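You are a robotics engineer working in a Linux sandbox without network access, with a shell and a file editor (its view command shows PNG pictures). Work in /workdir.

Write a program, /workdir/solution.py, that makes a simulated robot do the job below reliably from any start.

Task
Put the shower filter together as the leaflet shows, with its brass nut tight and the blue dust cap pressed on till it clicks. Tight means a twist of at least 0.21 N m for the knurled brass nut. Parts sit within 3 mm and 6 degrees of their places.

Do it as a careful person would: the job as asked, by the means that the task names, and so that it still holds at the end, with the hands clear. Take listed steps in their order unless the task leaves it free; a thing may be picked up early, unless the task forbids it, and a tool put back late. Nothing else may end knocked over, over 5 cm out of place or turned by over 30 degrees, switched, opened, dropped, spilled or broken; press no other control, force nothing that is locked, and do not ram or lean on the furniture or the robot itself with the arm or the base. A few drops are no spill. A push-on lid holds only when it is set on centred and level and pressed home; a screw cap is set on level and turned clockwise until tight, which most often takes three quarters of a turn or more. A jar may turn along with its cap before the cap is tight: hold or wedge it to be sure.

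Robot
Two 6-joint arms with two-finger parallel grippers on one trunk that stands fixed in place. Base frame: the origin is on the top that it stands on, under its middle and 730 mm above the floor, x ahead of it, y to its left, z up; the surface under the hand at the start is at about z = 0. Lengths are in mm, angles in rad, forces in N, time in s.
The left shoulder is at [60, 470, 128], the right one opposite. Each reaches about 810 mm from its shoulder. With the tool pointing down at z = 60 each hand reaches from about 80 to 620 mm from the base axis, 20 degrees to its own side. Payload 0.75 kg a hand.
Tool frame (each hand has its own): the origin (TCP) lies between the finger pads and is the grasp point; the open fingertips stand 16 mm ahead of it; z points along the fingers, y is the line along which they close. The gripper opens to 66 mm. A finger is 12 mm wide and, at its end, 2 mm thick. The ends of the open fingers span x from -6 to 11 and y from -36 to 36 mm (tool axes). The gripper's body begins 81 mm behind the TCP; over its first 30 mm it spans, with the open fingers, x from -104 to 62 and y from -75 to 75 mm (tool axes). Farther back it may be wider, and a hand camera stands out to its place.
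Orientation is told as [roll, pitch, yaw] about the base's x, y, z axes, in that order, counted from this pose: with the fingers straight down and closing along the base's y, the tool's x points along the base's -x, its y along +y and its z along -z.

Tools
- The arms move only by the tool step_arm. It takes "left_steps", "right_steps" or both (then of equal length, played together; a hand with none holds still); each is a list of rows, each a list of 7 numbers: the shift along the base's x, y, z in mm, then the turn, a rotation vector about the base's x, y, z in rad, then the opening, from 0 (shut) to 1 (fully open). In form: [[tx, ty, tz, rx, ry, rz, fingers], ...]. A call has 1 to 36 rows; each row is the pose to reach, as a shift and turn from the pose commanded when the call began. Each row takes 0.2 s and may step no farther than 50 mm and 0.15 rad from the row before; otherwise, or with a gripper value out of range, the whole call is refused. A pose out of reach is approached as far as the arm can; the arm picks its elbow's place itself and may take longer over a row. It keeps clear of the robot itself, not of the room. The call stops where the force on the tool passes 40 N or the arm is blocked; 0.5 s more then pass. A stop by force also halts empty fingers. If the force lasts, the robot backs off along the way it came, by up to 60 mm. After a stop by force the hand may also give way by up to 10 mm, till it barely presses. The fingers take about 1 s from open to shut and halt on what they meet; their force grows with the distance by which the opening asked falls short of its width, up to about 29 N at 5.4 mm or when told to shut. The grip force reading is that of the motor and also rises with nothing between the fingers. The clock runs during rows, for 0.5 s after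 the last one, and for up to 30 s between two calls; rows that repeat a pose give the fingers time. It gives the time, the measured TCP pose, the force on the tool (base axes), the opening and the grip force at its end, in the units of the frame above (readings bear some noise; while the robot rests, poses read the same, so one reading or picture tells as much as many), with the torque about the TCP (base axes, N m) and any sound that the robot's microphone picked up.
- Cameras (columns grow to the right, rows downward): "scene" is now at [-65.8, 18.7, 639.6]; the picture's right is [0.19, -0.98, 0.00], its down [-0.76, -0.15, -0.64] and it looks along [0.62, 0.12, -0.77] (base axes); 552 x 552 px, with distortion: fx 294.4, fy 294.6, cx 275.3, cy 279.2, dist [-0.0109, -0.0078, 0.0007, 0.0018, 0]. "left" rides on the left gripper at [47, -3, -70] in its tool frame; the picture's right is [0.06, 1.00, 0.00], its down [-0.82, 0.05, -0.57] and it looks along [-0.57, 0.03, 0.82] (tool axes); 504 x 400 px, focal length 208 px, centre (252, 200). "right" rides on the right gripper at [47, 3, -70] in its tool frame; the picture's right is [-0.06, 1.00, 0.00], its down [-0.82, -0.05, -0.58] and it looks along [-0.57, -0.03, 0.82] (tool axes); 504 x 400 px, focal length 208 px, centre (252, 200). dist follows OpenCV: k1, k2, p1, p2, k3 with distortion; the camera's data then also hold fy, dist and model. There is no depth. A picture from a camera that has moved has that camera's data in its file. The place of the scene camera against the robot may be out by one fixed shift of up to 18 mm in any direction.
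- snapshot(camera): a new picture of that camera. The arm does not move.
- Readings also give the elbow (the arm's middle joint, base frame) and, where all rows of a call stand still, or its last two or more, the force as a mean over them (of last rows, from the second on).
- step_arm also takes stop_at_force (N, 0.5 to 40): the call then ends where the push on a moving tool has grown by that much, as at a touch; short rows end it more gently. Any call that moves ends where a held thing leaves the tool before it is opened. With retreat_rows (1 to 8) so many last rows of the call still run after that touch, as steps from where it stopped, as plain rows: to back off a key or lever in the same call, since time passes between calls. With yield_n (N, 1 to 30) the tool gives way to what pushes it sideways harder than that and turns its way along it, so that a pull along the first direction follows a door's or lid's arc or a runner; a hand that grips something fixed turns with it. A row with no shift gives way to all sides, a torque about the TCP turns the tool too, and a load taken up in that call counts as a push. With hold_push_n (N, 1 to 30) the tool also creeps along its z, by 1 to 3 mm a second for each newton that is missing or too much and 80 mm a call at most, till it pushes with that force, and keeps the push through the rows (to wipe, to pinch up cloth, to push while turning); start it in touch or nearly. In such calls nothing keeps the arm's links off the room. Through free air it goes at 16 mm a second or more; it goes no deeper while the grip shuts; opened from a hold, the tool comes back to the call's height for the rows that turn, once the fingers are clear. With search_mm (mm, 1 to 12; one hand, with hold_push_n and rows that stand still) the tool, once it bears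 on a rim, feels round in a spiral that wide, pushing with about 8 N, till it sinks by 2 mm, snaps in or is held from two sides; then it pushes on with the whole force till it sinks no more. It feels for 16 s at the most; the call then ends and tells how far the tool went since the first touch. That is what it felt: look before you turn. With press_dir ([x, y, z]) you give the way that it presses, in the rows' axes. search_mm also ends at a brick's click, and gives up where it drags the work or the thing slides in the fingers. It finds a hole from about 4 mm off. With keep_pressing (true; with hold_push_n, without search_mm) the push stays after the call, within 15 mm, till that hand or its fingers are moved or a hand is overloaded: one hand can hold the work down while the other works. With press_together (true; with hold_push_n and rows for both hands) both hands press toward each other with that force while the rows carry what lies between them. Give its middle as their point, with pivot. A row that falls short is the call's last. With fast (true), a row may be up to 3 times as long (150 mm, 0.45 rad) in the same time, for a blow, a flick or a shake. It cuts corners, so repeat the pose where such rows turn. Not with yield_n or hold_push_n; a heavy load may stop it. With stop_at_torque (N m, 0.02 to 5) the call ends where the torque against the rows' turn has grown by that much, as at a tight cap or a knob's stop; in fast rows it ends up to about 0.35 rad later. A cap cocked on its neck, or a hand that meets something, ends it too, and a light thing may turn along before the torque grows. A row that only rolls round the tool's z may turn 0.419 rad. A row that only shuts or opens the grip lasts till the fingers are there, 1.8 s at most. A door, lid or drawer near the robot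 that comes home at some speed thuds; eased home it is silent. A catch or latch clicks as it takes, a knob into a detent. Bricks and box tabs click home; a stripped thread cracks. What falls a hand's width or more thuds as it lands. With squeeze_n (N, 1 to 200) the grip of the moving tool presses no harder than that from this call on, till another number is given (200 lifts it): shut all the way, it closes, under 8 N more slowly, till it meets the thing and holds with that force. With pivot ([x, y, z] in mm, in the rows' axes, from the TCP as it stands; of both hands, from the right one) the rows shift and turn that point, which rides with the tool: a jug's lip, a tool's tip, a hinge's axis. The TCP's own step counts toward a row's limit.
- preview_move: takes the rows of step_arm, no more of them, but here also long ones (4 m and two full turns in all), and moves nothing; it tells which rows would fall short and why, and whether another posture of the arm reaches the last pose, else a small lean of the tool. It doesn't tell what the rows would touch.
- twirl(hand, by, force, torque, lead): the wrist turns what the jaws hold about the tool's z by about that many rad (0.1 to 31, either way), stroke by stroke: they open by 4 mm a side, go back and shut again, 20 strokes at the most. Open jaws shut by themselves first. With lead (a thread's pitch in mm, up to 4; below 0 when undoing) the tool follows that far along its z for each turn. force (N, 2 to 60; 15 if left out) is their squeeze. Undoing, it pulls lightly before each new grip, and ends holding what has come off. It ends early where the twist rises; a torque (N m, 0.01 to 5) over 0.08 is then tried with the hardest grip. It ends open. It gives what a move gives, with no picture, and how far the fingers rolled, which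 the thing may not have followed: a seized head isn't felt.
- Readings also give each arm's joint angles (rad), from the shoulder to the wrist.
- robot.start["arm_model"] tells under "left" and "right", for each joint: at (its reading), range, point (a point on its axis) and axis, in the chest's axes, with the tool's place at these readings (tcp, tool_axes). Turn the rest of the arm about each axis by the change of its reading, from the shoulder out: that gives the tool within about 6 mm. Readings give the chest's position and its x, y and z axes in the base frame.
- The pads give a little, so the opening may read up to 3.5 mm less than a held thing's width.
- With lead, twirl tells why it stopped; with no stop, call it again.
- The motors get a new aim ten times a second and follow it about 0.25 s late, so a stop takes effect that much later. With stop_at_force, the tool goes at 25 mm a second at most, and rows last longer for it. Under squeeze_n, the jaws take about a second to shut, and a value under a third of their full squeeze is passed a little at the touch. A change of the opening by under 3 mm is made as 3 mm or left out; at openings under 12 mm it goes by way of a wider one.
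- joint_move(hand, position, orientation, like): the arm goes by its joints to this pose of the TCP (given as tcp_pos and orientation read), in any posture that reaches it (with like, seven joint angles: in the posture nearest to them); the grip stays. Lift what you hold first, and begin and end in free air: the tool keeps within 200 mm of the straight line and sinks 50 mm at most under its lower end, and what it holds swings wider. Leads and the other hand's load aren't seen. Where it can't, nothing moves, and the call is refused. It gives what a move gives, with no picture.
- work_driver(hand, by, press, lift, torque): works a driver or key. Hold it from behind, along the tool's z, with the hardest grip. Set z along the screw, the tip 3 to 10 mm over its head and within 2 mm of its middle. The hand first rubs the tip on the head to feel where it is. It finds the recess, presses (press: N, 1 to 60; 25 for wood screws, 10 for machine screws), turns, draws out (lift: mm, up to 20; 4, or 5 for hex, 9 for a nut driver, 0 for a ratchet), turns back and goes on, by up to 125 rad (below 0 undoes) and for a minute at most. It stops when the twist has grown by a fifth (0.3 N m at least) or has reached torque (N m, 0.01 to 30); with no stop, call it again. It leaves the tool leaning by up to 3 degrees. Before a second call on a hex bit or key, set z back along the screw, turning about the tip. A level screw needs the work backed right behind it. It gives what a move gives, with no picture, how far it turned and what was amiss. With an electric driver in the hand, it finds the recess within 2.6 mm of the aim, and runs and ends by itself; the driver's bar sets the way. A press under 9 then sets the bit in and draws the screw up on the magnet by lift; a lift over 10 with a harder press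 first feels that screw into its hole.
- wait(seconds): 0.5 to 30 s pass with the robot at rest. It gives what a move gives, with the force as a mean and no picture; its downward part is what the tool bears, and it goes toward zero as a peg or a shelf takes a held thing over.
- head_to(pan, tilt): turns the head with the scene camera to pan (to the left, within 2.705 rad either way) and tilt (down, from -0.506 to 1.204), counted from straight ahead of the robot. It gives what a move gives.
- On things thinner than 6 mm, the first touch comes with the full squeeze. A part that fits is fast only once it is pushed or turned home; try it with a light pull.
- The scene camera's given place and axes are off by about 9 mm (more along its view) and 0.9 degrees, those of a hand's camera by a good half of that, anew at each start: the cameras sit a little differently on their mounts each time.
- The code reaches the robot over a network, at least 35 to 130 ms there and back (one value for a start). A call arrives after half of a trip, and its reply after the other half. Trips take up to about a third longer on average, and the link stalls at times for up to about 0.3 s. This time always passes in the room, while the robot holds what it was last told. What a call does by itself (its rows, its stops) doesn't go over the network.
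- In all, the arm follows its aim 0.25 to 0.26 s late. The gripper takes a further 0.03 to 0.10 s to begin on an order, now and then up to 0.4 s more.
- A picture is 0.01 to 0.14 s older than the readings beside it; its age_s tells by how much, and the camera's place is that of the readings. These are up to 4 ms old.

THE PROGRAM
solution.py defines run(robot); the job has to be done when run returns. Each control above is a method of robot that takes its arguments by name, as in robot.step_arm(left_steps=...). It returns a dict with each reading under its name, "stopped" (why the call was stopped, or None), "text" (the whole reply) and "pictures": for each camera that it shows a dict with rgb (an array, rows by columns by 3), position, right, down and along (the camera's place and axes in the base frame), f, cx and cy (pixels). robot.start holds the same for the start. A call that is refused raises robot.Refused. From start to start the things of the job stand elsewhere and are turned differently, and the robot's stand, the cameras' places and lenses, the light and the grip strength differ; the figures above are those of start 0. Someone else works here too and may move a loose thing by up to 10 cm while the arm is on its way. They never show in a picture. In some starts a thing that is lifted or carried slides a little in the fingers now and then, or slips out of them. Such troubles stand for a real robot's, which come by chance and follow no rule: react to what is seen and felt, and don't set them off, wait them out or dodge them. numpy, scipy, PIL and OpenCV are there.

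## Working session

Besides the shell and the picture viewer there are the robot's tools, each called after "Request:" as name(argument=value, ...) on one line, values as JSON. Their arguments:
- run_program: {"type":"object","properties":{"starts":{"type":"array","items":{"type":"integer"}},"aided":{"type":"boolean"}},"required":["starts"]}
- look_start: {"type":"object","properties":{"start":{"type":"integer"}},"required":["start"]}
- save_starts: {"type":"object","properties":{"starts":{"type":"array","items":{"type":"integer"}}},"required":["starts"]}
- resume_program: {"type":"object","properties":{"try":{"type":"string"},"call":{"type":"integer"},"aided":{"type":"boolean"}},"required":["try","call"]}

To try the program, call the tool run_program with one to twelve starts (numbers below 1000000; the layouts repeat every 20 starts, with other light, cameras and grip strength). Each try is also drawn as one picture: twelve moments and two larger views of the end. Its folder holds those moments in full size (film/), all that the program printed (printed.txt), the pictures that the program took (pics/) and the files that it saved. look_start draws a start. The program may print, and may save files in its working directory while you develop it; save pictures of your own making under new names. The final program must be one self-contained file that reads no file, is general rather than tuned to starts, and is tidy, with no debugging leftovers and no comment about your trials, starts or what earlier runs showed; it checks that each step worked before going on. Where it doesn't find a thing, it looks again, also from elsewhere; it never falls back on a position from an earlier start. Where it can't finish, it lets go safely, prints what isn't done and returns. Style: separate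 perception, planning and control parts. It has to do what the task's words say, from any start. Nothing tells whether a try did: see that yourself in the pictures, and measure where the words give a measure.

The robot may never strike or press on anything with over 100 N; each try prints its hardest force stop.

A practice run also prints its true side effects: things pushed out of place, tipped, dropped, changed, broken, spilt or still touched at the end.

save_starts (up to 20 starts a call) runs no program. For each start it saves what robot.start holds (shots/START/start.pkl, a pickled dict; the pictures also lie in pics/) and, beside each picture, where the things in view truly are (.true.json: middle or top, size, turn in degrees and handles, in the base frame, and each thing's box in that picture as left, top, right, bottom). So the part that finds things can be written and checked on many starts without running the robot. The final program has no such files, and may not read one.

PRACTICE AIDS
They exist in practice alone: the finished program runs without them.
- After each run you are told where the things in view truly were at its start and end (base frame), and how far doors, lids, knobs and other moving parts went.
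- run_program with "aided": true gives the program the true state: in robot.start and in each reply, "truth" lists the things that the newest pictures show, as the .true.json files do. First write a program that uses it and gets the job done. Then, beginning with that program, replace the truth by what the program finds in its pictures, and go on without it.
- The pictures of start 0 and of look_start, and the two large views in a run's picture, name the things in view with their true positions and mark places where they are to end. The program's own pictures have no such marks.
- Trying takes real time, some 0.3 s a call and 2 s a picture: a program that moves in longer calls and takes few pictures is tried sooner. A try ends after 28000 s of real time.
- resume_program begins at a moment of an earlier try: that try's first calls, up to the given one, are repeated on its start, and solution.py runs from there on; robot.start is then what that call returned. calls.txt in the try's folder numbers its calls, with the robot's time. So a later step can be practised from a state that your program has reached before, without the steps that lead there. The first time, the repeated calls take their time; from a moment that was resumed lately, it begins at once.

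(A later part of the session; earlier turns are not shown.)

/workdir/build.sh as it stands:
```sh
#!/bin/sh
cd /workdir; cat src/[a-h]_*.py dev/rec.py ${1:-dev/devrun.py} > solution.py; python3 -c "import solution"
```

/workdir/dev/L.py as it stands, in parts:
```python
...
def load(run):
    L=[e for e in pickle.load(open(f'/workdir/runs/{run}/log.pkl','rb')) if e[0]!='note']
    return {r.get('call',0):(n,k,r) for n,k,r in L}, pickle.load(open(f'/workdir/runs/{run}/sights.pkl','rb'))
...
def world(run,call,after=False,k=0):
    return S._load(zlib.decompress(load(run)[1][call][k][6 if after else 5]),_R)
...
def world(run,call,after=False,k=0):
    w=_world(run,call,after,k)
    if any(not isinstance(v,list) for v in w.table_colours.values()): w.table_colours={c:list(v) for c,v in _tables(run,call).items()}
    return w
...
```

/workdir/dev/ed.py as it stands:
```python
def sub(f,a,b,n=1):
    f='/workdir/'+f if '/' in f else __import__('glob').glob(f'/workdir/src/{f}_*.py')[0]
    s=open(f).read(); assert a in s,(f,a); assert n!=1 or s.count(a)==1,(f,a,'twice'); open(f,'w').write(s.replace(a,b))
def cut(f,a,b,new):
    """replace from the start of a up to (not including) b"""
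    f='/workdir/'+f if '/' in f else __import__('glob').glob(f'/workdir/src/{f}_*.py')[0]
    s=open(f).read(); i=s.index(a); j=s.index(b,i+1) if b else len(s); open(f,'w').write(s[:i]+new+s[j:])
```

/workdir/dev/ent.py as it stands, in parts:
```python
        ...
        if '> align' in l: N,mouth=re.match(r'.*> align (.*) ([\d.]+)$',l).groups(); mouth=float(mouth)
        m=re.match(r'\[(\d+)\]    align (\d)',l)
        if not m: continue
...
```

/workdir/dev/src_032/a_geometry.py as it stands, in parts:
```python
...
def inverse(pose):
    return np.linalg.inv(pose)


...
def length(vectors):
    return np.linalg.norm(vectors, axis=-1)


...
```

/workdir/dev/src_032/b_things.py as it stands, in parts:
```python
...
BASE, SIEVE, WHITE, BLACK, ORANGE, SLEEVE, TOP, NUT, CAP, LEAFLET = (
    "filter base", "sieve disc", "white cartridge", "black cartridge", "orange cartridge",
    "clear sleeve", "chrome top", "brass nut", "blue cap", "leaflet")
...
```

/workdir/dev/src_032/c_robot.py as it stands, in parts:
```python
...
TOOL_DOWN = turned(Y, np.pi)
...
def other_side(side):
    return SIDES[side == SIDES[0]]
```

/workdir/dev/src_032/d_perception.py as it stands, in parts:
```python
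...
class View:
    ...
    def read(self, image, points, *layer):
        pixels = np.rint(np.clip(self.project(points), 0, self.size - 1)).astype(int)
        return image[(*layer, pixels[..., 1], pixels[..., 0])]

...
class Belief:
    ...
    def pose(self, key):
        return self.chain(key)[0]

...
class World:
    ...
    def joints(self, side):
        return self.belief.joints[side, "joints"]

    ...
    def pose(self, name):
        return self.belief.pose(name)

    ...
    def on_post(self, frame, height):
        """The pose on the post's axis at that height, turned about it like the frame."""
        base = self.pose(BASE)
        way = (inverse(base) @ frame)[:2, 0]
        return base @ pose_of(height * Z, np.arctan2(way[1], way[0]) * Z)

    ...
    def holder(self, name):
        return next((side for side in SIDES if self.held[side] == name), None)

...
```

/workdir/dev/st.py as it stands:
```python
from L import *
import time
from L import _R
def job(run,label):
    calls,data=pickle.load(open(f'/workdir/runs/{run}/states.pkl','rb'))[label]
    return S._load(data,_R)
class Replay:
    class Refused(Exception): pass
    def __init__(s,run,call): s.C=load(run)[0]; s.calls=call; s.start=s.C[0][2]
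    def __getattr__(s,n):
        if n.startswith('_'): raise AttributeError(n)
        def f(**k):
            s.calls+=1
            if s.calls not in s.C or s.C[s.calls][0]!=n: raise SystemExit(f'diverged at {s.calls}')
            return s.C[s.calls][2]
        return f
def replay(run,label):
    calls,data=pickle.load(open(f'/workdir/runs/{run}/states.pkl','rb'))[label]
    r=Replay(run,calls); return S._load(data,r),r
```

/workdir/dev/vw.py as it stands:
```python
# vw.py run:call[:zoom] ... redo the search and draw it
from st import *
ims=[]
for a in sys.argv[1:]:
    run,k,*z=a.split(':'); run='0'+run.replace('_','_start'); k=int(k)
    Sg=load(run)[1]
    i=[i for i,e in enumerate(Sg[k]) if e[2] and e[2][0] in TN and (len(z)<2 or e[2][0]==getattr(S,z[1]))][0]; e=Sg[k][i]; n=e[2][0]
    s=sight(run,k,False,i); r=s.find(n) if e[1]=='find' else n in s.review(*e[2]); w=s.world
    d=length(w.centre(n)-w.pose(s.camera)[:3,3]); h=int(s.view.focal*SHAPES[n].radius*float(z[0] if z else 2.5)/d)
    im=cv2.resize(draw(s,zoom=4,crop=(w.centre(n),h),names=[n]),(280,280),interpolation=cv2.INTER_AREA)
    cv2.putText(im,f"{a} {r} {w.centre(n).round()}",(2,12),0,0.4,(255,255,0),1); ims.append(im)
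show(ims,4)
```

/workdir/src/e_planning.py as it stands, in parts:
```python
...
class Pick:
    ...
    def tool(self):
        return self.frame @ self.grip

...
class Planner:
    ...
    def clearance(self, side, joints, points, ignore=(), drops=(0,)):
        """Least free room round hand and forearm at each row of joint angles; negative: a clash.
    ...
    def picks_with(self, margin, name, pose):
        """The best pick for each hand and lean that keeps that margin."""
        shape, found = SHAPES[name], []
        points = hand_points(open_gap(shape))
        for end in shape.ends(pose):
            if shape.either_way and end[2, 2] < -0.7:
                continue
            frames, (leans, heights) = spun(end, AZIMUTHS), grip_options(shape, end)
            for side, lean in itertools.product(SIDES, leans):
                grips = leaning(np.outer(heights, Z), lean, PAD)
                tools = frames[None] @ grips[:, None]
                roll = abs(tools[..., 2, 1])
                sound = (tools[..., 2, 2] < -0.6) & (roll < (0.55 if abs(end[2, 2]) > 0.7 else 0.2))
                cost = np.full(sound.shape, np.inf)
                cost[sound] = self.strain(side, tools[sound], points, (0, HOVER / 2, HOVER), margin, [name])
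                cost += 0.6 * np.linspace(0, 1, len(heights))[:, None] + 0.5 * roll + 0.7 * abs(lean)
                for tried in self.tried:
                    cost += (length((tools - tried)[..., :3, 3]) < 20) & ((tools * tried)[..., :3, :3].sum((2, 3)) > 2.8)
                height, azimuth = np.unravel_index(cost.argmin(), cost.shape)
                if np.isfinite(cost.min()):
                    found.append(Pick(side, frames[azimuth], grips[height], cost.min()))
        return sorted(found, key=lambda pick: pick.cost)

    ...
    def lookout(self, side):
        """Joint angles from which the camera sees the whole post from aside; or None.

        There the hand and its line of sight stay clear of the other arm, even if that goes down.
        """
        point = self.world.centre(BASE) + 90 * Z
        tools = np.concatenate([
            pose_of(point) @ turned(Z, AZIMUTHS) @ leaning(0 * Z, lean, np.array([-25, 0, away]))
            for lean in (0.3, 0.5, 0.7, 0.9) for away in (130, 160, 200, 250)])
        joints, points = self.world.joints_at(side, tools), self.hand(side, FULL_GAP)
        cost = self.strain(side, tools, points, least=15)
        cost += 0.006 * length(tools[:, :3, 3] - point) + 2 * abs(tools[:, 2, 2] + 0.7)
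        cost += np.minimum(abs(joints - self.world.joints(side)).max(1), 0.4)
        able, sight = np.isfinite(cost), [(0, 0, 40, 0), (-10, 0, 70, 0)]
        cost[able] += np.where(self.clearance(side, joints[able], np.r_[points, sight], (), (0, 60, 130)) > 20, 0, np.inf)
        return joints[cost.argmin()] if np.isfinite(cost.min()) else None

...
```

Request:
run_program(starts=[52,53,54,55,56,57,58,59,68,69,60,62])

```text
start 52: the program ran to its end; ended at 1099 s after 492 calls; force stops 0; side effects: none; picture: runs/032_start52/film.png
truly, at the start (base frame, mm): filter base middle [330.0, 117.0, 83.0], turned 78.0 degrees; sieve disc middle [343.0, 445.0, 13.0], turned 118.0 degrees; white felt cartridge middle [191.0, 397.0, 18.0], turned 33.0 degrees; black carbon cartridge middle [314.0, 365.0, 20.0], turned -103.0 degrees; orange mineral cartridge middle [347.0, 262.0, 19.0], turned 93.0 degrees; clear filter sleeve middle [222.0, -74.0, 51.0], turned 126.0 degrees; chrome filter top middle [382.0, -112.0, 18.0], turned 49.0 degrees; knurled brass nut middle [378.0, -235.0, 14.0], turned -61.0 degrees; blue dust cap middle [259.0, -197.0, 16.0], turned -21.0 degrees; housing board middle [313.0, -178.0, 4.0], turned -79.0 degrees; shower filter leaflet middle [557.0, 107.0, 133.0], turned -94.0 degrees; cartridge board middle [292.0, 364.0, 4.0], turned -91.0 degrees
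truly, at the end (base frame, mm): filter base middle [330.0, 117.0, 83.0], turned 79.0 degrees; sieve disc middle [329.0, 114.0, 44.0], turned 47.0 degrees; white felt cartridge middle [329.0, 114.0, 61.0], turned 92.0 degrees; black carbon cartridge middle [329.0, 114.0, 85.0], turned -135.0 degrees; orange mineral cartridge middle [329.0, 114.0, 109.0], turned 96.0 degrees; clear filter sleeve middle [329.0, 115.0, 81.0], turned 142.0 degrees; chrome filter top middle [329.0, 114.0, 132.0], turned 51.0 degrees; knurled brass nut middle [329.0, 114.0, 148.0], turned 49.0 degrees; blue dust cap middle [329.0, 114.0, 165.0], turned -146.0 degrees; cartridge board middle [292.0, 364.0, 4.0], turned -91.0 degrees; housing board middle [313.0, -178.0, 4.0], turned -79.0 degrees
The nut is tight: it bore a twist of 0.41 N m.
The cap has clicked home.
273:brass nut lies otherwise than it seemed cpu 168

start 53: the program ran to its end; ended at 1074 s after 501 calls; force stops 0; side effects: none; picture: runs/032_start53/film.png
truly, at the start (base frame, mm): filter base middle [215.0, 108.0, 83.0], turned 60.0 degrees; sieve disc middle [324.0, 438.0, 12.0], turned 96.0 degrees; white felt cartridge middle [272.0, 237.0, 18.0], turned 28.0 degrees; black carbon cartridge middle [210.0, 389.0, 20.0], turned 115.0 degrees; orange mineral cartridge middle [184.0, 225.0, 12.0], turned -146.0 degrees; clear filter sleeve middle [257.0, -99.0, 55.0], turned -92.0 degrees; chrome filter top middle [369.0, -147.0, 18.0], turned 178.0 degrees; knurled brass nut middle [408.0, -237.0, 6.0], turned 164.0 degrees; blue dust cap middle [215.0, -269.0, 16.0], turned -176.0 degrees; housing board middle [285.0, -180.0, 4.0], turned -90.0 degrees; cartridge board middle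 [291.0, 341.0, 4.0], turned -91.0 degrees; shower filter leaflet middle [567.0, 117.0, 133.0], turned -91.0 degrees
truly, at the end (base frame, mm): filter base middle [216.0, 109.0, 83.0], turned 58.0 degrees; sieve disc middle [215.0, 106.0, 44.0], turned -65.0 degrees; white felt cartridge middle [215.0, 106.0, 61.0], turned 48.0 degrees; black carbon cartridge middle [215.0, 106.0, 85.0], turned 110.0 degrees; orange mineral cartridge middle [215.0, 106.0, 109.0], turned -139.0 degrees; clear filter sleeve middle [214.0, 106.0, 81.0], turned -96.0 degrees; chrome filter top middle [214.0, 106.0, 132.0], turned -171.0 degrees; knurled brass nut middle [214.0, 107.0, 148.0], turned 171.0 degrees; blue dust cap middle [214.0, 107.0, 165.0], turned 167.0 degrees; cartridge board middle [291.0, 341.0, 4.0], turned -91.0 degrees; housing board middle [285.0, -180.0, 4.0], turned -90.0 degrees
The nut is tight: it bore a twist of 0.38 N m.
The cap has clicked home.
137:orange cartridge slipped out of the left hand cpu 171

start 54: the program ran to its end; ended at 1093 s after 533 calls; force stops 0; side effects: none; picture: runs/032_start54/film.png
truly, at the start (base frame, mm): filter base middle [266.0, 47.0, 83.0], turned -63.0 degrees; sieve disc middle [334.0, 383.0, 13.0], turned -159.0 degrees; white felt cartridge middle [261.0, 224.0, 12.0], turned -28.0 degrees; black carbon cartridge middle [252.0, 410.0, 20.0], turned 62.0 degrees; orange mineral cartridge middle [164.0, 237.0, 12.0], turned 111.0 degrees; clear filter sleeve middle [306.0, -273.0, 55.0], turned 153.0 degrees; chrome filter top middle [340.0, -135.0, 18.0], turned -47.0 degrees; knurled brass nut middle [260.0, -135.0, 14.0], turned 162.0 degrees; blue dust cap middle [209.0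, -201.0, 16.0], turned 90.0 degrees; shower filter leaflet middle [548.0, 13.0, 133.0], turned -96.0 degrees; housing board middle [283.0, -195.0, 4.0], turned -86.0 degrees; cartridge board middle [283.0, 389.0, 4.0], turned -109.0 degrees
truly, at the end (base frame, mm): filter base middle [266.0, 48.0, 83.0], turned -63.0 degrees; sieve disc middle [266.0, 51.0, 44.0], turned 117.0 degrees; white felt cartridge middle [265.0, 51.0, 61.0], turned -49.0 degrees; black carbon cartridge middle [265.0, 51.0, 85.0], turned 19.0 degrees; orange mineral cartridge middle [265.0, 51.0, 109.0], turned 82.0 degrees; clear filter sleeve middle [266.0, 51.0, 81.0], turned 172.0 degrees; chrome filter top middle [265.0, 51.0, 132.0], turned -32.0 degrees; knurled brass nut middle [265.0, 51.0, 148.0], turned 170.0 degrees; blue dust cap middle [265.0, 51.0, 165.0], turned 93.0 degrees; cartridge board middle [283.0, 389.0, 4.0], turned -109.0 degrees; housing board middle [283.0, -195.0, 4.0], turned -86.0 degrees
The nut is tight: it bore a twist of 0.39 N m.
The cap has clicked home.
cpu 170

start 55: the program ran to its end; ended at 1220 s after 598 calls; force stops 0; side effects: none; picture: runs/032_start55/film.png
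truly, at the start (base frame, mm): filter base middle [250.0, -16.0, 83.0], turned -101.0 degrees; sieve disc middle [393.0, 352.0, 13.0], turned 15.0 degrees; white felt cartridge middle [354.0, 235.0, 19.0], turned 33.0 degrees; black carbon cartridge middle [263.0, 448.0, 12.0], turned -56.0 degrees; orange mineral cartridge middle [449.0, 266.0, 19.0], turned -106.0 degrees; clear filter sleeve middle [354.0, -290.0, 55.0], turned -37.0 degrees; chrome filter top middle [270.0, -157.0, 18.0], turned 5.0 degrees; knurled brass nut middle [422.0, -61.0, 6.0], turned -40.0 degrees; blue dust cap middle [154.0, -277.0, 8.0], turned 165.0 degrees; housing board middle [338.0, -206.0, 4.0], turned -97.0 degrees; cartridge board middle [340.0, 334.0, 4.0], turned -83.0 degrees; shower filter leaflet middle [607.0, 14.0, 133.0], turned -90.0 degrees
truly, at the end (base frame, mm): filter base middle [251.0, -16.0, 83.0], turned -103.0 degrees; sieve disc middle [252.0, -13.0, 44.0], turned -36.0 degrees; white felt cartridge middle [252.0, -13.0, 61.0], turned 167.0 degrees; black carbon cartridge middle [252.0, -13.0, 85.0], turned 32.0 degrees; orange mineral cartridge middle [252.0, -13.0, 109.0], turned -98.0 degrees; clear filter sleeve middle [251.0, -14.0, 81.0], turned -2.0 degrees; chrome filter top middle [252.0, -14.0, 132.0], turned 45.0 degrees; knurled brass nut middle [252.0, -13.0, 148.0], turned -59.0 degrees; blue dust cap middle [252.0, -13.0, 165.0], turned 157.0 degrees; cartridge board middle [340.0, 334.0, 4.0], turned -83.0 degrees; housing board middle [338.0, -206.0, 4.0], turned -97.0 degrees
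The nut is tight: it bore a twist of 0.40 N m.
The cap has clicked home.
262:clear sleeve doesn't slide on 492:right arm was stopped (stopped in row 3 (right hand): the to cpu 209

start 56: the program ran to its end; ended at 1286 s after 669 calls; force stops 0; side effects: none; picture: runs/032_start56/film.png
truly, at the start (base frame, mm): filter base middle [249.0, -50.0, 83.0], turned 111.0 degrees; sieve disc middle [275.0, 329.0, 13.0], turned 45.0 degrees; white felt cartridge middle [356.0, 268.0, 20.0], turned -102.0 degrees; black carbon cartridge middle [167.0, 272.0, 20.0], turned 3.0 degrees; orange mineral cartridge middle [295.0, 184.0, 20.0], turned -176.0 degrees; clear filter sleeve middle [248.0, -352.0, 51.0], turned -87.0 degrees; chrome filter top middle [359.0, -167.0, 16.0], turned -93.0 degrees; knurled brass nut middle [114.0, -137.0, 6.0], turned 74.0 degrees; blue dust cap middle [99.0, -248.0, 8.0], turned -103.0 degrees; shower filter leaflet middle [515.0, 6.0, 133.0], turned -88.0 degrees; housing board middle [252.0, -229.0, 4.0], turned -94.0 degrees; cartridge board middle [262.0, 257.0, 4.0], turned -76.0 degrees
truly, at the end (base frame, mm): filter base middle [251.0, -49.0, 83.0], turned 111.0 degrees; sieve disc middle [253.0, -53.0, 44.0], turned 9.0 degrees; white felt cartridge middle [253.0, -52.0, 61.0], turned -145.0 degrees; black carbon cartridge middle [252.0, -52.0, 85.0], turned 1.0 degrees; orange mineral cartridge middle [252.0, -52.0, 109.0], turned 162.0 degrees; clear filter sleeve middle [252.0, -52.0, 81.0], turned -37.0 degrees; chrome filter top middle [252.0, -52.0, 132.0], turned -176.0 degrees; knurled brass nut middle [252.0, -52.0, 148.0], turned 38.0 degrees; blue dust cap middle [252.0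, -52.0, 165.0], turned -127.0 degrees; cartridge board middle [262.0, 257.0, 4.0], turned -76.0 degrees; housing board middle [252.0, -229.0, 4.0], turned -94.0 degrees
The nut is tight: it bore a twist of 0.37 N m.
The cap has clicked home.
276:orange cartridge doesn't slide on cpu 236

start 57: the program ran to its end; ended at 1120 s after 539 calls; force stops 0; side effects: none; picture: runs/032_start57/film.png
truly, at the start (base frame, mm): filter base middle [376.0, 54.0, 83.0], turned 149.0 degrees; sieve disc middle [282.0, 370.0, 13.0], turned -154.0 degrees; white felt cartridge middle [439.0, 243.0, 16.0], turned 19.0 degrees; black carbon cartridge middle [263.0, 266.0, 20.0], turned -60.0 degrees; orange mineral cartridge middle [344.0, 218.0, 20.0], turned 2.0 degrees; clear filter sleeve middle [453.0, -344.0, 51.0], turned -173.0 degrees; chrome filter top middle [342.0, -161.0, 18.0], turned -158.0 degrees; knurled brass nut middle [260.0, -161.0, 12.0], turned 108.0 degrees; blue dust cap middle [308.0, -257.0, 16.0], turned -67.0 degrees; cartridge board middle [324.0, 292.0, 4.0], turned -90.0 degrees; housing board middle [335.0, -251.0, 4.0], turned -82.0 degrees; shower filter leaflet middle [604.0, 28.0, 133.0], turned -89.0 degrees
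truly, at the end (base frame, mm): filter base middle [377.0, 55.0, 83.0], turned 149.0 degrees; sieve disc middle [380.0, 54.0, 44.0], turned -89.0 degrees; white felt cartridge middle [379.0, 53.0, 61.0], turned -30.0 degrees; black carbon cartridge middle [380.0, 54.0, 85.0], turned 47.0 degrees; orange mineral cartridge middle [380.0, 54.0, 109.0], turned 49.0 degrees; clear filter sleeve middle [380.0, 54.0, 81.0], turned -113.0 degrees; chrome filter top middle [380.0, 54.0, 132.0], turned 81.0 degrees; knurled brass nut middle [380.0, 54.0, 148.0], turned 108.0 degrees; blue dust cap middle [380.0, 54.0, 165.0], turned 108.0 degrees; cartridge board middle [324.0, 292.0, 4.0], turned -90.0 degrees; housing board middle [336.0, -254.0, 4.0], turned -81.0 degrees
The nut is tight: it bore a twist of 0.39 N m.
The cap has clicked home.
cpu 165

start 58: the program ran to its end; ended at 1122 s after 516 calls; force stops 0; side effects: none; picture: runs/032_start58/film.png
truly, at the start (base frame, mm): filter base middle [229.0, 46.0, 83.0], turned -147.0 degrees; sieve disc middle [331.0, 454.0, 13.0], turned 27.0 degrees; white felt cartridge middle [298.0, 271.0, 20.0], turned 76.0 degrees; black carbon cartridge middle [227.0, 418.0, 20.0], turned 19.0 degrees; orange mineral cartridge middle [373.0, 217.0, 12.0], turned 39.0 degrees; clear filter sleeve middle [390.0, -264.0, 51.0], turned -158.0 degrees; chrome filter top middle [340.0, -109.0, 18.0], turned -163.0 degrees; knurled brass nut middle [220.0, -138.0, 14.0], turned 25.0 degrees; blue dust cap middle [151.0, -228.0, 8.0], turned -37.0 degrees; housing board middle [289.0, -185.0, 4.0], turned -106.0 degrees; cartridge board middle [281.0, 360.0, 4.0], turned -85.0 degrees; shower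 filter leaflet middle [556.0, 54.0, 133.0], turned -90.0 degrees
truly, at the end (base frame, mm): filter base middle [229.0, 47.0, 83.0], turned -145.0 degrees; sieve disc middle [232.0, 50.0, 44.0], turned -94.0 degrees; white felt cartridge middle [232.0, 49.0, 61.0], turned 49.0 degrees; black carbon cartridge middle [232.0, 49.0, 85.0], turned 75.0 degrees; orange mineral cartridge middle [232.0, 49.0, 109.0], turned 12.0 degrees; clear filter sleeve middle [232.0, 50.0, 81.0], turned -106.0 degrees; chrome filter top middle [231.0, 50.0, 132.0], turned -136.0 degrees; knurled brass nut middle [232.0, 49.0, 148.0], turned -7.0 degrees; blue dust cap middle [232.0, 49.0, 165.0], turned 135.0 degrees; cartridge board middle [282.0, 360.0, 4.0], turned -85.0 degrees; housing board middle [289.0, -185.0, 4.0], turned -106.0 degrees
The nut is tight: it bore a twist of 0.40 N m.
The cap has clicked home.
cpu 171

start 59: the program ran to its end; ended at 1330 s after 671 calls; force stops 0; side effects: none; picture: runs/032_start59/film.png
truly, at the start (base frame, mm): filter base middle [228.0, 67.0, 83.0], turned -105.0 degrees; sieve disc middle [201.0, 301.0, 13.0], turned -54.0 degrees; white felt cartridge middle [184.0, 202.0, 20.0], turned -119.0 degrees; black carbon cartridge middle [214.0, 394.0, 12.0], turned 20.0 degrees; orange mineral cartridge middle [347.0, 180.0, 12.0], turned -111.0 degrees; clear filter sleeve middle [341.0, -264.0, 55.0], turned -95.0 degrees; chrome filter top middle [312.0, -106.0, 15.0], turned 172.0 degrees; knurled brass nut middle [333.0, -352.0, 6.0], turned -166.0 degrees; blue dust cap middle [92.0, -227.0, 8.0], turned 44.0 degrees; shower filter leaflet middle [492.0, 7.0, 133.0], turned -91.0 degrees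; cartridge board middle [239.0, 276.0, 4.0], turned -75.0 degrees; housing board middle [273.0, -209.0, 4.0], turned -95.0 degrees
truly, at the end (base frame, mm): filter base middle [229.0, 67.0, 83.0], turned -107.0 degrees; sieve disc middle [230.0, 69.0, 44.0], turned -68.0 degrees; white felt cartridge middle [230.0, 70.0, 61.0], turned -139.0 degrees; black carbon cartridge middle [229.0, 70.0, 85.0], turned 0.0 degrees; orange mineral cartridge middle [229.0, 70.0, 109.0], turned -150.0 degrees; clear filter sleeve middle [230.0, 71.0, 81.0], turned -59.0 degrees; chrome filter top middle [229.0, 70.0, 132.0], turned -106.0 degrees; knurled brass nut middle [230.0, 70.0, 148.0], turned -137.0 degrees; blue dust cap middle [230.0, 70.0, 165.0], turned 0.0 degrees; cartridge board middle [239.0, 276.0, 4.0], turned -75.0 degrees; housing board middle [273.0, -209.0, 4.0], turned -95.0 degrees
The nut is tight: it bore a twist of 0.41 N m.
The cap has clicked home.
57:white cartridge lies otherwise than it seemed 629:blue cap doesn't slide on cpu 201

start 68: the program ran to its end; ended at 1253 s after 613 calls; force stops 0; side effects: none; picture: runs/032_start68/film.png
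truly, at the start (base frame, mm): filter base middle [179.0, -6.0, 83.0], turned 13.0 degrees; sieve disc middle [226.0, 270.0, 13.0], turned -177.0 degrees; white felt cartridge middle [188.0, 184.0, 20.0], turned -58.0 degrees; black carbon cartridge middle [195.0, 366.0, 17.0], turned 101.0 degrees; orange mineral cartridge middle [73.0, 185.0, 16.0], turned -63.0 degrees; clear filter sleeve middle [63.0, -112.0, 51.0], turned -61.0 degrees; chrome filter top middle [254.0, -230.0, 18.0], turned -111.0 degrees; knurled brass nut middle [225.0, -350.0, 6.0], turned -159.0 degrees; blue dust cap middle [63.0, -342.0, 8.0], turned 37.0 degrees; shower filter leaflet middle [454.0, 44.0, 133.0], turned -87.0 degrees; housing board middle [188.0, -218.0, 4.0], turned -88.0 degrees; cartridge board middle [183.0, 255.0, 4.0], turned -86.0 degrees
truly, at the end (base frame, mm): filter base middle [182.0, -1.0, 83.0], turned 17.0 degrees; sieve disc middle [179.0, -1.0, 44.0], turned 164.0 degrees; white felt cartridge middle [179.0, -1.0, 61.0], turned -70.0 degrees; black carbon cartridge middle [178.0, -1.0, 85.0], turned 8.0 degrees; orange mineral cartridge middle [179.0, -1.0, 109.0], turned 62.0 degrees; clear filter sleeve middle [179.0, -1.0, 81.0], turned -152.0 degrees; chrome filter top middle [179.0, -2.0, 132.0], turned -79.0 degrees; knurled brass nut middle [179.0, -2.0, 148.0], turned -150.0 degrees; blue dust cap middle [179.0, -2.0, 165.0], turned -69.0 degrees; cartridge board middle [183.0, 255.0, 4.0], turned -86.0 degrees; housing board middle [188.0, -218.0, 4.0], turned -88.0 degrees
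The nut is tight: it bore a twist of 0.34 N m.
The cap has clicked home.
239:orange cartridge doesn't show where it was 513:left arm was stopped (stopped in row 3 (left hand): the torq cpu 212

start 69: the program ran to its end; ended at 1108 s after 530 calls; force stops 0; side effects: none; picture: runs/032_start69/film.png
truly, at the start (base frame, mm): filter base middle [237.0, -12.0, 83.0], turned 105.0 degrees; sieve disc middle [251.0, 391.0, 13.0], turned -12.0 degrees; white felt cartridge middle [314.0, 204.0, 17.0], turned 172.0 degrees; black carbon cartridge middle [169.0, 294.0, 20.0], turned 168.0 degrees; orange mineral cartridge middle [330.0, 305.0, 20.0], turned 96.0 degrees; clear filter sleeve middle [357.0, -332.0, 51.0], turned -2.0 degrees; chrome filter top middle [160.0, -208.0, 18.0], turned 62.0 degrees; knurled brass nut middle [269.0, -105.0, 6.0], turned -80.0 degrees; blue dust cap middle [214.0, -311.0, 16.0], turned 40.0 degrees; housing board middle [229.0, -239.0, 4.0], turned -88.0 degrees; shower filter leaflet middle [512.0, 51.0, 133.0], turned -89.0 degrees; cartridge board middle [255.0, 296.0, 4.0], turned -70.0 degrees
truly, at the end (base frame, mm): filter base middle [238.0, -11.0, 83.0], turned 105.0 degrees; sieve disc middle [239.0, -14.0, 44.0], turned -61.0 degrees; white felt cartridge middle [240.0, -14.0, 61.0], turned 167.0 degrees; black carbon cartridge middle [239.0, -14.0, 85.0], turned 156.0 degrees; orange mineral cartridge middle [239.0, -14.0, 109.0], turned 53.0 degrees; clear filter sleeve middle [240.0, -14.0, 81.0], turned 77.0 degrees; chrome filter top middle [239.0, -13.0, 132.0], turned 97.0 degrees; knurled brass nut middle [239.0, -14.0, 148.0], turned -99.0 degrees; blue dust cap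 middle [239.0, -14.0, 165.0], turned 57.0 degrees; cartridge board middle [255.0, 296.0, 4.0], turned -70.0 degrees; housing board middle [229.0, -239.0, 4.0], turned -88.0 degrees
The nut is tight: it bore a twist of 0.49 N m.
The cap has clicked home.
cpu 159

start 60: the program ran to its end; ended at 1191 s after 596 calls; force stops 0; side effects: none; picture: runs/032_start60/film.png
truly, at the start (base frame, mm): filter base middle [277.0, 132.0, 83.0], turned -42.0 degrees; sieve disc middle [346.0, 417.0, 13.0], turned -20.0 degrees; white felt cartridge middle [252.0, 271.0, 12.0], turned 4.0 degrees; black carbon cartridge middle [304.0, 503.0, 20.0], turned 168.0 degrees; orange mineral cartridge middle [372.0, 339.0, 20.0], turned 165.0 degrees; clear filter sleeve middle [438.0, -222.0, 51.0], turned 45.0 degrees; chrome filter top middle [391.0, -18.0, 18.0], turned -18.0 degrees; knurled brass nut middle [259.0, -46.0, 14.0], turned -64.0 degrees; blue dust cap middle [318.0, -247.0, 8.0], turned -60.0 degrees; cartridge board middle [324.0, 420.0, 4.0], turned -103.0 degrees; housing board middle [338.0, -113.0, 4.0], turned -81.0 degrees; shower filter leaflet middle [586.0, 103.0, 133.0], turned -97.0 degrees
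truly, at the end (base frame, mm): filter base middle [277.0, 131.0, 83.0], turned -43.0 degrees; sieve disc middle [275.0, 132.0, 44.0], turned -69.0 degrees; white felt cartridge middle [274.0, 133.0, 61.0], turned -7.0 degrees; black carbon cartridge middle [275.0, 133.0, 85.0], turned 109.0 degrees; orange mineral cartridge middle [275.0, 132.0, 109.0], turned 138.0 degrees; clear filter sleeve middle [275.0, 133.0, 81.0], turned -169.0 degrees; chrome filter top middle [274.0, 133.0, 132.0], turned -1.0 degrees; knurled brass nut middle [275.0, 133.0, 148.0], turned -66.0 degrees; blue dust cap middle [275.0, 133.0, 165.0], turned -143.0 degrees; cartridge board middle [324.0, 420.0, 4.0], turned -103.0 degrees; housing board middle [338.0, -113.0, 4.0], turned -81.0 degrees
The nut is tight: it bore a twist of 0.39 N m.
The cap has clicked home.
532:blue cap has slid in the fingers cpu 180

start 62: the program ran to its end; ended at 1441 s after 728 calls; force stops 0; side effects: none; picture: runs/032_start62/film.png
truly, at the start (base frame, mm): filter base middle [376.0, 46.0, 83.0], turned 99.0 degrees; sieve disc middle [384.0, 391.0, 13.0], turned -148.0 degrees; white felt cartridge middle [269.0, 247.0, 20.0], turned -36.0 degrees; black carbon cartridge middle [257.0, 342.0, 20.0], turned -155.0 degrees; orange mineral cartridge middle [407.0, 234.0, 20.0], turned 37.0 degrees; clear filter sleeve middle [391.0, -401.0, 27.0], turned -174.0 degrees; chrome filter top middle [249.0, -191.0, 18.0], turned 9.0 degrees; knurled brass nut middle [363.0, -107.0, 6.0], turned 163.0 degrees; blue dust cap middle [194.0, -271.0, 8.0], turned -7.0 degrees; cartridge board middle [332.0, 323.0, 4.0], turned -87.0 degrees; housing board middle [334.0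, -250.0, 4.0], turned -87.0 degrees; shower filter leaflet middle [616.0, 24.0, 133.0], turned -91.0 degrees
truly, at the end (base frame, mm): filter base middle [376.0, 46.0, 83.0], turned 100.0 degrees; sieve disc middle [377.0, 44.0, 44.0], turned 165.0 degrees; white felt cartridge middle [377.0, 44.0, 61.0], turned -43.0 degrees; black carbon cartridge middle [377.0, 44.0, 85.0], turned -167.0 degrees; orange mineral cartridge middle [377.0, 44.0, 109.0], turned 17.0 degrees; clear filter sleeve middle [377.0, 44.0, 81.0], turned 163.0 degrees; chrome filter top middle [377.0, 44.0, 132.0], turned 37.0 degrees; knurled brass nut middle [377.0, 43.0, 148.0], turned 7.0 degrees; blue dust cap middle [377.0, 43.0, 165.0], turned -128.0 degrees; cartridge board middle [332.0, 321.0, 4.0], turned -88.0 degrees; housing board middle [334.0, -250.0, 4.0], turned -87.0 degrees
The nut is tight: it bore a twist of 0.36 N m.
The cap has clicked home.
252:chrome top slipped out of the right hand 634:blue cap has slid in the fingers cpu 232
```

```bash
cd /workdir; cat > dev/en2.py <<'EOF'
from st import *
import re
for a in sys.argv[1:]:
    run,N=a.split(':'); run='0'+run.replace('_','_start'); N=getattr(S,N)
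    C,Sg=load(run); L=open(f'../runs/{run}/trace.txt').read().split('\n'); cur=None
    for i,l in enumerate(L):
        if '> fetch' in l: cur=N in l
        if not cur: continue
        if '   fetch' in l or 'TROUBLE' in l or 'slack' in l or '   enter' in l: print(l[:90])
        m=re.match(r'\[(\d+)\]    align (\d)',l)
        if not m: continue
        k,eyes=map(int,m.groups()); a=world(run,k,1); side=a.holder(N); j=[j for j in sorted(Sg) if j>k][:eyes]; b=world(run,j[-1],1)
        def f(w):
            m=inverse(w.on_post(w.tool(side)@TOOL_DOWN,0))@w.pose(N)
            return f"{m[0,3]:5.1f} {m[1,3]:5.1f} {m[2,3]:6.1f} t{np.degrees(m[0,2]):5.1f} {np.degrees(m[1,2]):5.1f}"
        ang=[np.degrees(np.arctan2(*(inverse(a.on_post(a.tool(side)@TOOL_DOWN,0))@a.pose(c))[1::-1,3])).round() for c in (side,other_side(side))]
        print('  ',k,eyes,f(a),' -> ',f(b),*ang,[(N in Sg[q][0][4])*1+2*(BASE in Sg[q][0][4]) for q in (k-1,k,*j) if q in Sg])
EOF
dev/py en2.py 32_55:SLEEVE 32_56:ORANGE 32_59:CAP 32_62:CAP
```

```text
[195]    fetch right 55.1 lean 12 grip [ 0.3  0.2 91.3]
   203 2   0.6  -0.3  123.7 t -0.8  -0.5  ->   -1.6  -1.0  116.9 t  0.6  -0.1 178.0 42.0 [3, 3, 3, 3]
   216 2   0.0   0.2  127.6 t -1.1   0.0  ->    2.1   1.6  117.8 t -2.4  -1.9 177.0 40.0 [3, 3, 3, 2]
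   227 2   0.9  -0.7  123.2 t -1.3  -0.3  ->    3.2   1.0  115.5 t -3.1  -2.2 177.0 40.0 [3, 3, 3, 2]
   238 2  -1.2  -0.4  122.2 t -1.0  -0.5  ->   -0.1   0.4  118.3 t -2.3  -1.7 177.0 40.0 [3, 3, 3, 2]
   247 2  -0.2   1.2  125.2 t -1.2  -0.5  ->    0.2   2.3  118.2 t -2.2  -2.0 177.0 39.0 [3, 3, 3, 2]
   256 2   0.1  -1.4  126.3 t -1.5   0.2  ->   -1.3  -1.5  116.9 t  0.0   0.4 177.0 39.0 [3, 3, 3, 3]
[262] TROUBLE the clear sleeve doesn't slide on
[268]    slack filter base
   271 2   0.8  -0.5  123.3 t -1.2  -0.4  ->   -0.8  -0.5  114.6 t  0.8   0.1 177.0 42.0 [3, 3, 3, 3]
[274]    enter [ -0.9  -0.3 114.6]
   278 2   1.4  -0.2   47.0 t -1.0   0.6  ->    0.7   0.1   34.4 t -0.8   0.9 176.0 40.0 [3, 3, 3, 3]
[281]    enter [ 0.7 -0.1 34.4]
[167]    fetch left 41.8 lean 12 grip [ 0.7  0.2 20.2]
[177]    slack filter base
[185]    slack filter base
   194 2   0.1  -0.0  170.5 t  0.0   0.4  ->    0.4  -0.1  165.8 t  0.9   0.5 -175.0 -44.0 [3, 3, 3, 3]
   203 2  -0.2  -0.1  169.7 t  0.5   0.3  ->    0.7  -0.7  166.6 t  1.0   0.3 -174.0 -44.0 [3, 3, 3, 3]
   216 2   0.6   0.0  174.2 t  0.9   0.2  ->    0.7   0.0  165.1 t  2.7   0.7 -174.0 -45.0 [3, 3, 3, 3]
[222]    slack orange cartridge
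   231 2  -0.7   0.1  166.0 t  2.9   0.2  ->   -0.4   0.1  166.2 t  2.8   0.5 -174.0 -42.0 [3, 3, 3, 3]
   246 2  -0.8   0.6  175.1 t  2.7   0.3  ->   -0.5   0.4  162.1 t  4.3   0.7 -175.0 -42.0 [3, 3, 3, 3]
   270 2  -0.4  -1.7  173.7 t  2.7   0.2  ->    1.4  -0.1  165.2 t  4.0   0.7 -172.0 -39.0 [3, 3, 3, 3]
[276] TROUBLE the orange cartridge doesn't slide on
   300 2  -0.5  -0.3  168.8 t  1.2  -0.3  ->   -0.2   0.1  156.9 t  2.5  -0.2 -173.0 -53.0 [3, 3, 3, 3]
[303]    enter [  0.1   0.2 156.9]
[491]    fetch right 18.4 lean 12 grip [-0.2 -0.  21.2]
[496]    slack blue cap
   532 2  -0.9  -0.1  173.0 t  2.7  -0.5  ->   -1.0  -0.3  164.6 t  3.4  -0.2 179.0 -49.0 [3, 1, 3, 3]
   547 2  -0.4  -0.1  169.1 t  2.6  -0.2  ->    0.3  -0.2  164.9 t  2.9   0.1 180.0 -45.0 [3, 1, 3, 1]
   562 2   0.9  -0.1  174.2 t  2.0  -0.3  ->   -0.2   0.2  164.8 t  2.7   0.1 179.0 -47.0 [3, 1, 3, 1]
   577 2  -2.1  -0.1  172.2 t  2.0  -0.4  ->   -1.5  -0.3  165.7 t  2.4   0.1 179.0 -47.0 [3, 1, 3, 1]
   610 2  -0.6   0.8  174.8 t  1.8   0.0  ->   -0.5   0.3  163.7 t  2.1   0.5 177.0 -51.0 [3, 1, 3, 1]
   623 2  -0.2  -1.2  170.4 t  1.2  -0.2  ->    0.2  -0.9  164.9 t  1.3  -0.2 180.0 -46.0 [3, 1, 3, 1]
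[629] TROUBLE the blue cap doesn't slide on
   644 2   0.0   0.2  172.2 t  0.9  -0.5  ->   -0.8   0.2  162.1 t  2.2  -0.4 178.0 -44.0 [3, 1, 3, 1]
[647]    enter [ -0.2  -0.8 162.1]
[609]    fetch right 18.5 lean 22 grip [-3.  -0.1 20.8]
[614]    slack blue cap
   628 2  -0.4  -0.2  174.7 t  1.0   0.0  ->   -0.4  -0.2  163.5 t  7.6   0.1 177.0 50.0 [2, 1, 3, 1]
[634] TROUBLE the blue cap has slid in the fingers
   648 2  -0.3  -0.2  172.3 t  1.0  -0.6  ->   -0.5   0.3  164.0 t  2.3  -0.5 177.0 35.0 [3, 1, 3, 1]
   660 2  -0.2  -0.3  168.9 t  0.9   0.1  ->   -1.0   0.1  163.6 t  1.7  -0.3 177.0 34.0 [3, 1, 3, 1]
   675 2   0.6  -0.5  174.2 t  0.2  -0.1  ->    0.7   0.4  164.6 t  5.8  -0.1 178.0 36.0 [3, 1, 3, 1]
   699 2  -1.7  -0.1  175.0 t  4.6   0.4  ->   -1.0   0.2  160.0 t  5.8   0.1 177.0 35.0 [3, 1, 3, 1]
[702]    enter [ -0.9  -0.5 160. ]
```

```bash
cd /workdir; cat > /tmp/q.py <<'EOF'
from st import *
import glob,collections
c=collections.Counter()
for d in sorted(glob.glob('../runs/03[12]*')):
    C,_=load(d[8:])
    for k,(n,kw,r) in C.items():
        if r and r.get('heard'): c[str(r['heard'])[:80]]+=1
print(c)
EOF
dev/py /tmp/q.py; for r in 032_start68:239 032_start52:273 032_start59:57; do grep -B3 -A7 "^\[${r#*:}\] TROUBLE" runs/${r%:*}/trace.txt | cut -c1-100 | tr '\n' ';'; echo; done; dev/py vw.py 32_68:239:3:ORANGE 32_52:273:4:NUT 32_59:57:3:WHITE
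```

```text
Counter({'snap': 23})
[234]    seated black cartridge True [0.  0.  0.1];[234] > mount orange cartridge;[234] > fetch orange cartridge;[239] TROUBLE the orange cartridge doesn't show where it was;[239] > mount orange cartridge;[239] > fetch orange cartridge;[243] > study orange cartridge left;[245]    study True;[248]    slack other board;[255]    fetch left 42.0 lean 20 grip [ 3.6  0.1 20.7];[255] > thread orange cartridge left;
[269]    seated chrome top True [ 0.  -0.5 -0.2];[269] > mount brass nut;[269] > fetch brass nut;[273] TROUBLE the brass nut lies otherwise than it seemed;[273] > mount brass nut;[273] > fetch brass nut;[286]    fetch right 29.2 lean 31 grip [-3.9  0.1 20.1];[286] > thread brass nut right;[290] > enter brass nut 166.0;[290] > align brass nut 166.0;[295]    align 2 [0. 0.] [ 0.   0.1  5.1  0.4 -0.9 -0.1];
[53]    seated sieve disc True [0.2 0.4 0.9];[53] > mount white cartridge;[53] > fetch white cartridge;[57] TROUBLE the white cartridge lies otherwise than it seemed;[57] > mount white cartridge;[57] > fetch white cartridge;[66]    fetch left 41.6 lean 1 grip [ 3.   0.  21.2];[66] > thread white cartridge left;[70] > enter white cartridge 166.0;[70] > align white cartridge 166.0;[97]    align 2 [0. 0.] [-0.5  0.1  7.4  0.2  1.5 -3. ];
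```

View /tmp/s.png

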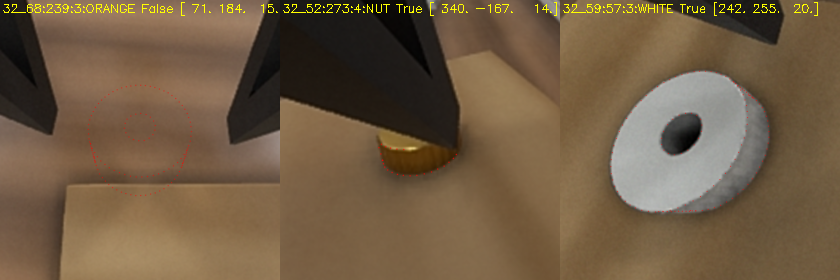

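```bash
cd /workdir; cat src/[a-h]_*.py > /tmp/final.py; python3 - <<'EOF'
import ast,re,collections
s=open('/tmp/final.py').read(); t=ast.parse(s)
words=collections.Counter(re.findall(r'[A-Za-z_]\w*',s))
for n in ast.walk(t):
    names=[]
    if isinstance(n,(ast.FunctionDef,ast.ClassDef)): names=[n.name]
    elif isinstance(n,ast.Name) and isinstance(n.ctx,ast.Store): names=[n.id]
    elif isinstance(n,ast.Attribute) and isinstance(n.ctx,ast.Store): names=[n.attr]
    for x in names:
        if words[x]<2: print('once',x)
for f in ast.walk(t):
    if isinstance(f,ast.FunctionDef):
        st={n.id for n in ast.walk(f) if isinstance(n,ast.Name) and isinstance(n.ctx,ast.Store)}|{a.arg for a in f.args.args}
        ld={n.id for n in ast.walk(f) if isinstance(n,ast.Name) and isinstance(n.ctx,ast.Load)}
        if st-ld-{'_','self'}: print('unused',f.name,st-ld-{'_','self'})
print([(i+1,len(l)) for i,l in enumerate(s.split('\n')) if len(l)>120], len(s.split('\n')), len(s))
print([l.strip() for l in s.split('\n') if 'print(' in l or 'open(' in l])
print(*[l.split('#',1)[1][:90] for l in s.split('\n') if '#' in l and '---' not in l],sep='\n')
EOF
sed -n '/^def upright_poses/,/^class World/p;/    def upheaval/,/    def neighbours/p;/    def rests/,/    def guesses/p' /tmp/final.py
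```

```text
unused edges {'eye'}
unused surround {'eye'}
[(1317, 121), (1473, 122)] 2173 106078
['print(f"The nut is tight: it bore a twist of {max(self.twists):.2f} N m.")', 'print("The cap has clicked home.")', 'print(f"Gave up: {trouble}. Not done: {\'; \'.join(title for title, _ in job.steps)}.")', 'print(f"The hands are not clear: {trouble}.")']
 Geometry
 Models of the things
 The parts in the leaflet's order, each with the height at which its underside comes to re
 The sleeve passes the post freely; it has to find its way over the cartridges and the bas
 Colours, as means and spreads of (lightness, red over green, green over blue), all
 logarithmic and counted from the colour of the table.
 What a colour has to be told from, where that isn't just the two woods.
 Model of the robot
 Rough hulls of an arm, each with the index of the link that carries it (None: the shoulde
 Perception
 how far each pixel sees past the robot
 edges and colour together
 share of the shape that shows its colour
 share of its edges that lie on edges of the picture
 things whose place is known
 of those, the ones that a hand's camera has made out in full
 parts that were last let go on the post
 of those, the ones that were seen to sit there
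 The arms
 The things
 What the hands carry
 Pictures
 few edges fit by chance
 Planning
 the spot of the finger pads that is set on a part's axis
 the middle of the shut fingers' end
 the spot of a leaning finger that touches first
 height above a grip from which the hand looks and comes down
 height of a part's underside when it is brought over the post
 the TCP's height above the nut's underside, and the open gap round it
 Angles between the tool and a part's axis that are tried on a standing, a lying and an up
 Room
 Taking and placing
 Work on the stack; these poses are in the base's frame
 Looking and getting about
 Control
 of aim and sag, in a long move
 and in any move
 The job
 aims beside the post's axis, for one try each
 Twists in N m: where the nut begins to bite, and what it has to bear twice over. That is 
 0.21 that count as tight, with room for the wrist's friction and the reading's noise.
 From the hand that holds it, too little of the clear sleeve shows to overrule the other h
 Taking and placing
 a nut that is upside down slides past the thread
 The nut and the cap
def upright_poses(shape):
    """The shape standing on the origin: on its foot and, if that differs, on its head."""
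    return [np.eye(4)] + [shape.upended] * (not shape.two_ended)


def lying_poses(shape):
    hinges = heading(np.arange(6 if shape.two_ended else 12) * np.pi / 6)
    return list(pose_of(shape.radius * Z, np.pi / 2 * hinges) @ inverse(shape.middle))


def propped(shape, outside, outward):
    """The shape with one side on a board, its centre that far outside the board's edge."""
    tilts = np.linspace(np.arcsin(BOARD_HEIGHT / 2 / shape.radius), 0.7, 40)
    reached = BOARD_HEIGHT / np.tan(tilts) - shape.radius * np.cos(tilts) + shape.height / 2 * np.sin(tilts)
    tilt = tilts[np.argmin(abs(reached - outside) + 10 * tilts)]
    return pose_of(shape.radius * np.sin(tilt) * Z, tilt * np.cross(Z, outward))


def usual_poses(name):
    """Poses at the origin that between them cover the thing's look from afar."""
    shape = SHAPES[name]
    if name == LEAFLET:
        leaning = turned(Y, LEAFLET_LEAN - np.pi / 2) @ pose_of(shape.radius * X)
        return list(turned(Z, np.arange(-0.4, 0.41, 0.1)) @ leaning)
    if not shape.round:
        return list(turned(Z, np.arange(6) * np.pi / 12))
    return [shifted(pose, BOARD_HEIGHT / 2 * Z) for pose in [np.eye(4)] + lying_poses(shape) * (name == SLEEVE)]


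class World:
    def upheaval(self, name, pose):
        """How unlikely it is that the part has come to point like that pose."""
        before = self.pose(name)[:3, 2] if name in self.belief.values else Z
        return 0.02 * (1 - pose[2, 2]) + (0.06 if name in self.studied else 0.03) * (1 - before @ pose[:3, 2])

    def neighbours(self, name):
    def rests(self, name, candidate):
        """How a thing at about that place may rest: (pose, sigma, how unlikely that is) each."""
        shape, spot = SHAPES[name], SHAPES[name].centre(candidate)
        if not shape.round:
            return [(candidate, FLAT, 0)]
        if self.camera == "scene":
            rests = [(pose, PROPPED, 0.2 * (pose[2, 2] < 0.5)) for pose in [np.eye(4), *lying_poses(shape)]]
            return [(self.in_line(shifted(pose, BOARD_HEIGHT / 2 * Z), shape, spot), *more) for pose, *more in rests]
        outside, outward = self.world.nearest_step(spot)
        rests = []
        for pose in lying_poses(shape):
            rests += [(shifted(pose, 3 * Z), LOOSE, 0.1)]
            rests += [(pose, ROLLED, 0)] * int(outside > -10)
            rests += [(shifted(pose, BOARD_HEIGHT * Z), ROLLED, 0)] * int(outside < 10)
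        for pose in upright_poses(shape):
            rests += [(pose, FLAT, 0.15 * (outside < shape.radius - 8)),
                      (shifted(pose, BOARD_HEIGHT * Z), FLAT, 0.15 * (outside > 8))]
            if -4 < outside < 1.3 * shape.radius + 6:
                rests += [(propped(shape, outside, outward) @ pose, PROPPED, 0.03)] * 2
            rests += [(pose_of(6 * Z, 0.3 * hinge) @ pose, LOOSE, 0.2) for hinge in heading(np.arange(5) * 0.4 * np.pi)]
        if shape.two_ended:
            rests = [(min(pose, pose @ shape.upended, key=partial(self.world.upheaval, name)), *more)
                     for pose, *more in rests]
        return [(self.in_line(pose, shape, spot), sigma, unlikely + self.world.upheaval(name, pose))
                for pose, sigma, unlikely in rests]

    def guesses(self, name, candidates):
```

```bash
cd /workdir; cat > /tmp/e9.py <<'EOF'
from ed import *
sub('e','''                    cost += (length((tools - tried)[..., :3, 3]) < 20) & ((tools * tried)[..., :3, :3].sum((2, 3)) > 2.8)
''','''                    turned_alike = (tools * tried)[..., :3, :3].sum((2, 3)) > 2.8
                    cost += turned_alike & (length((tools - tried)[..., :3, 3]) < 20)
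''')
sub('e','''        cost[able] += np.where(self.clearance(side, joints[able], np.r_[points, sight], (), (0, 60, 130)) > 20, 0, np.inf)
''','''        free = self.clearance(side, joints[able], np.r_[points, sight], drops=(0, 60, 130))
        cost[able] += np.where(free > 20, 0, np.inf)
''')
EOF
dev/py /tmp/e9.py; ./build.sh; cp -r src dev/src_033
```

```text
(no output)
```

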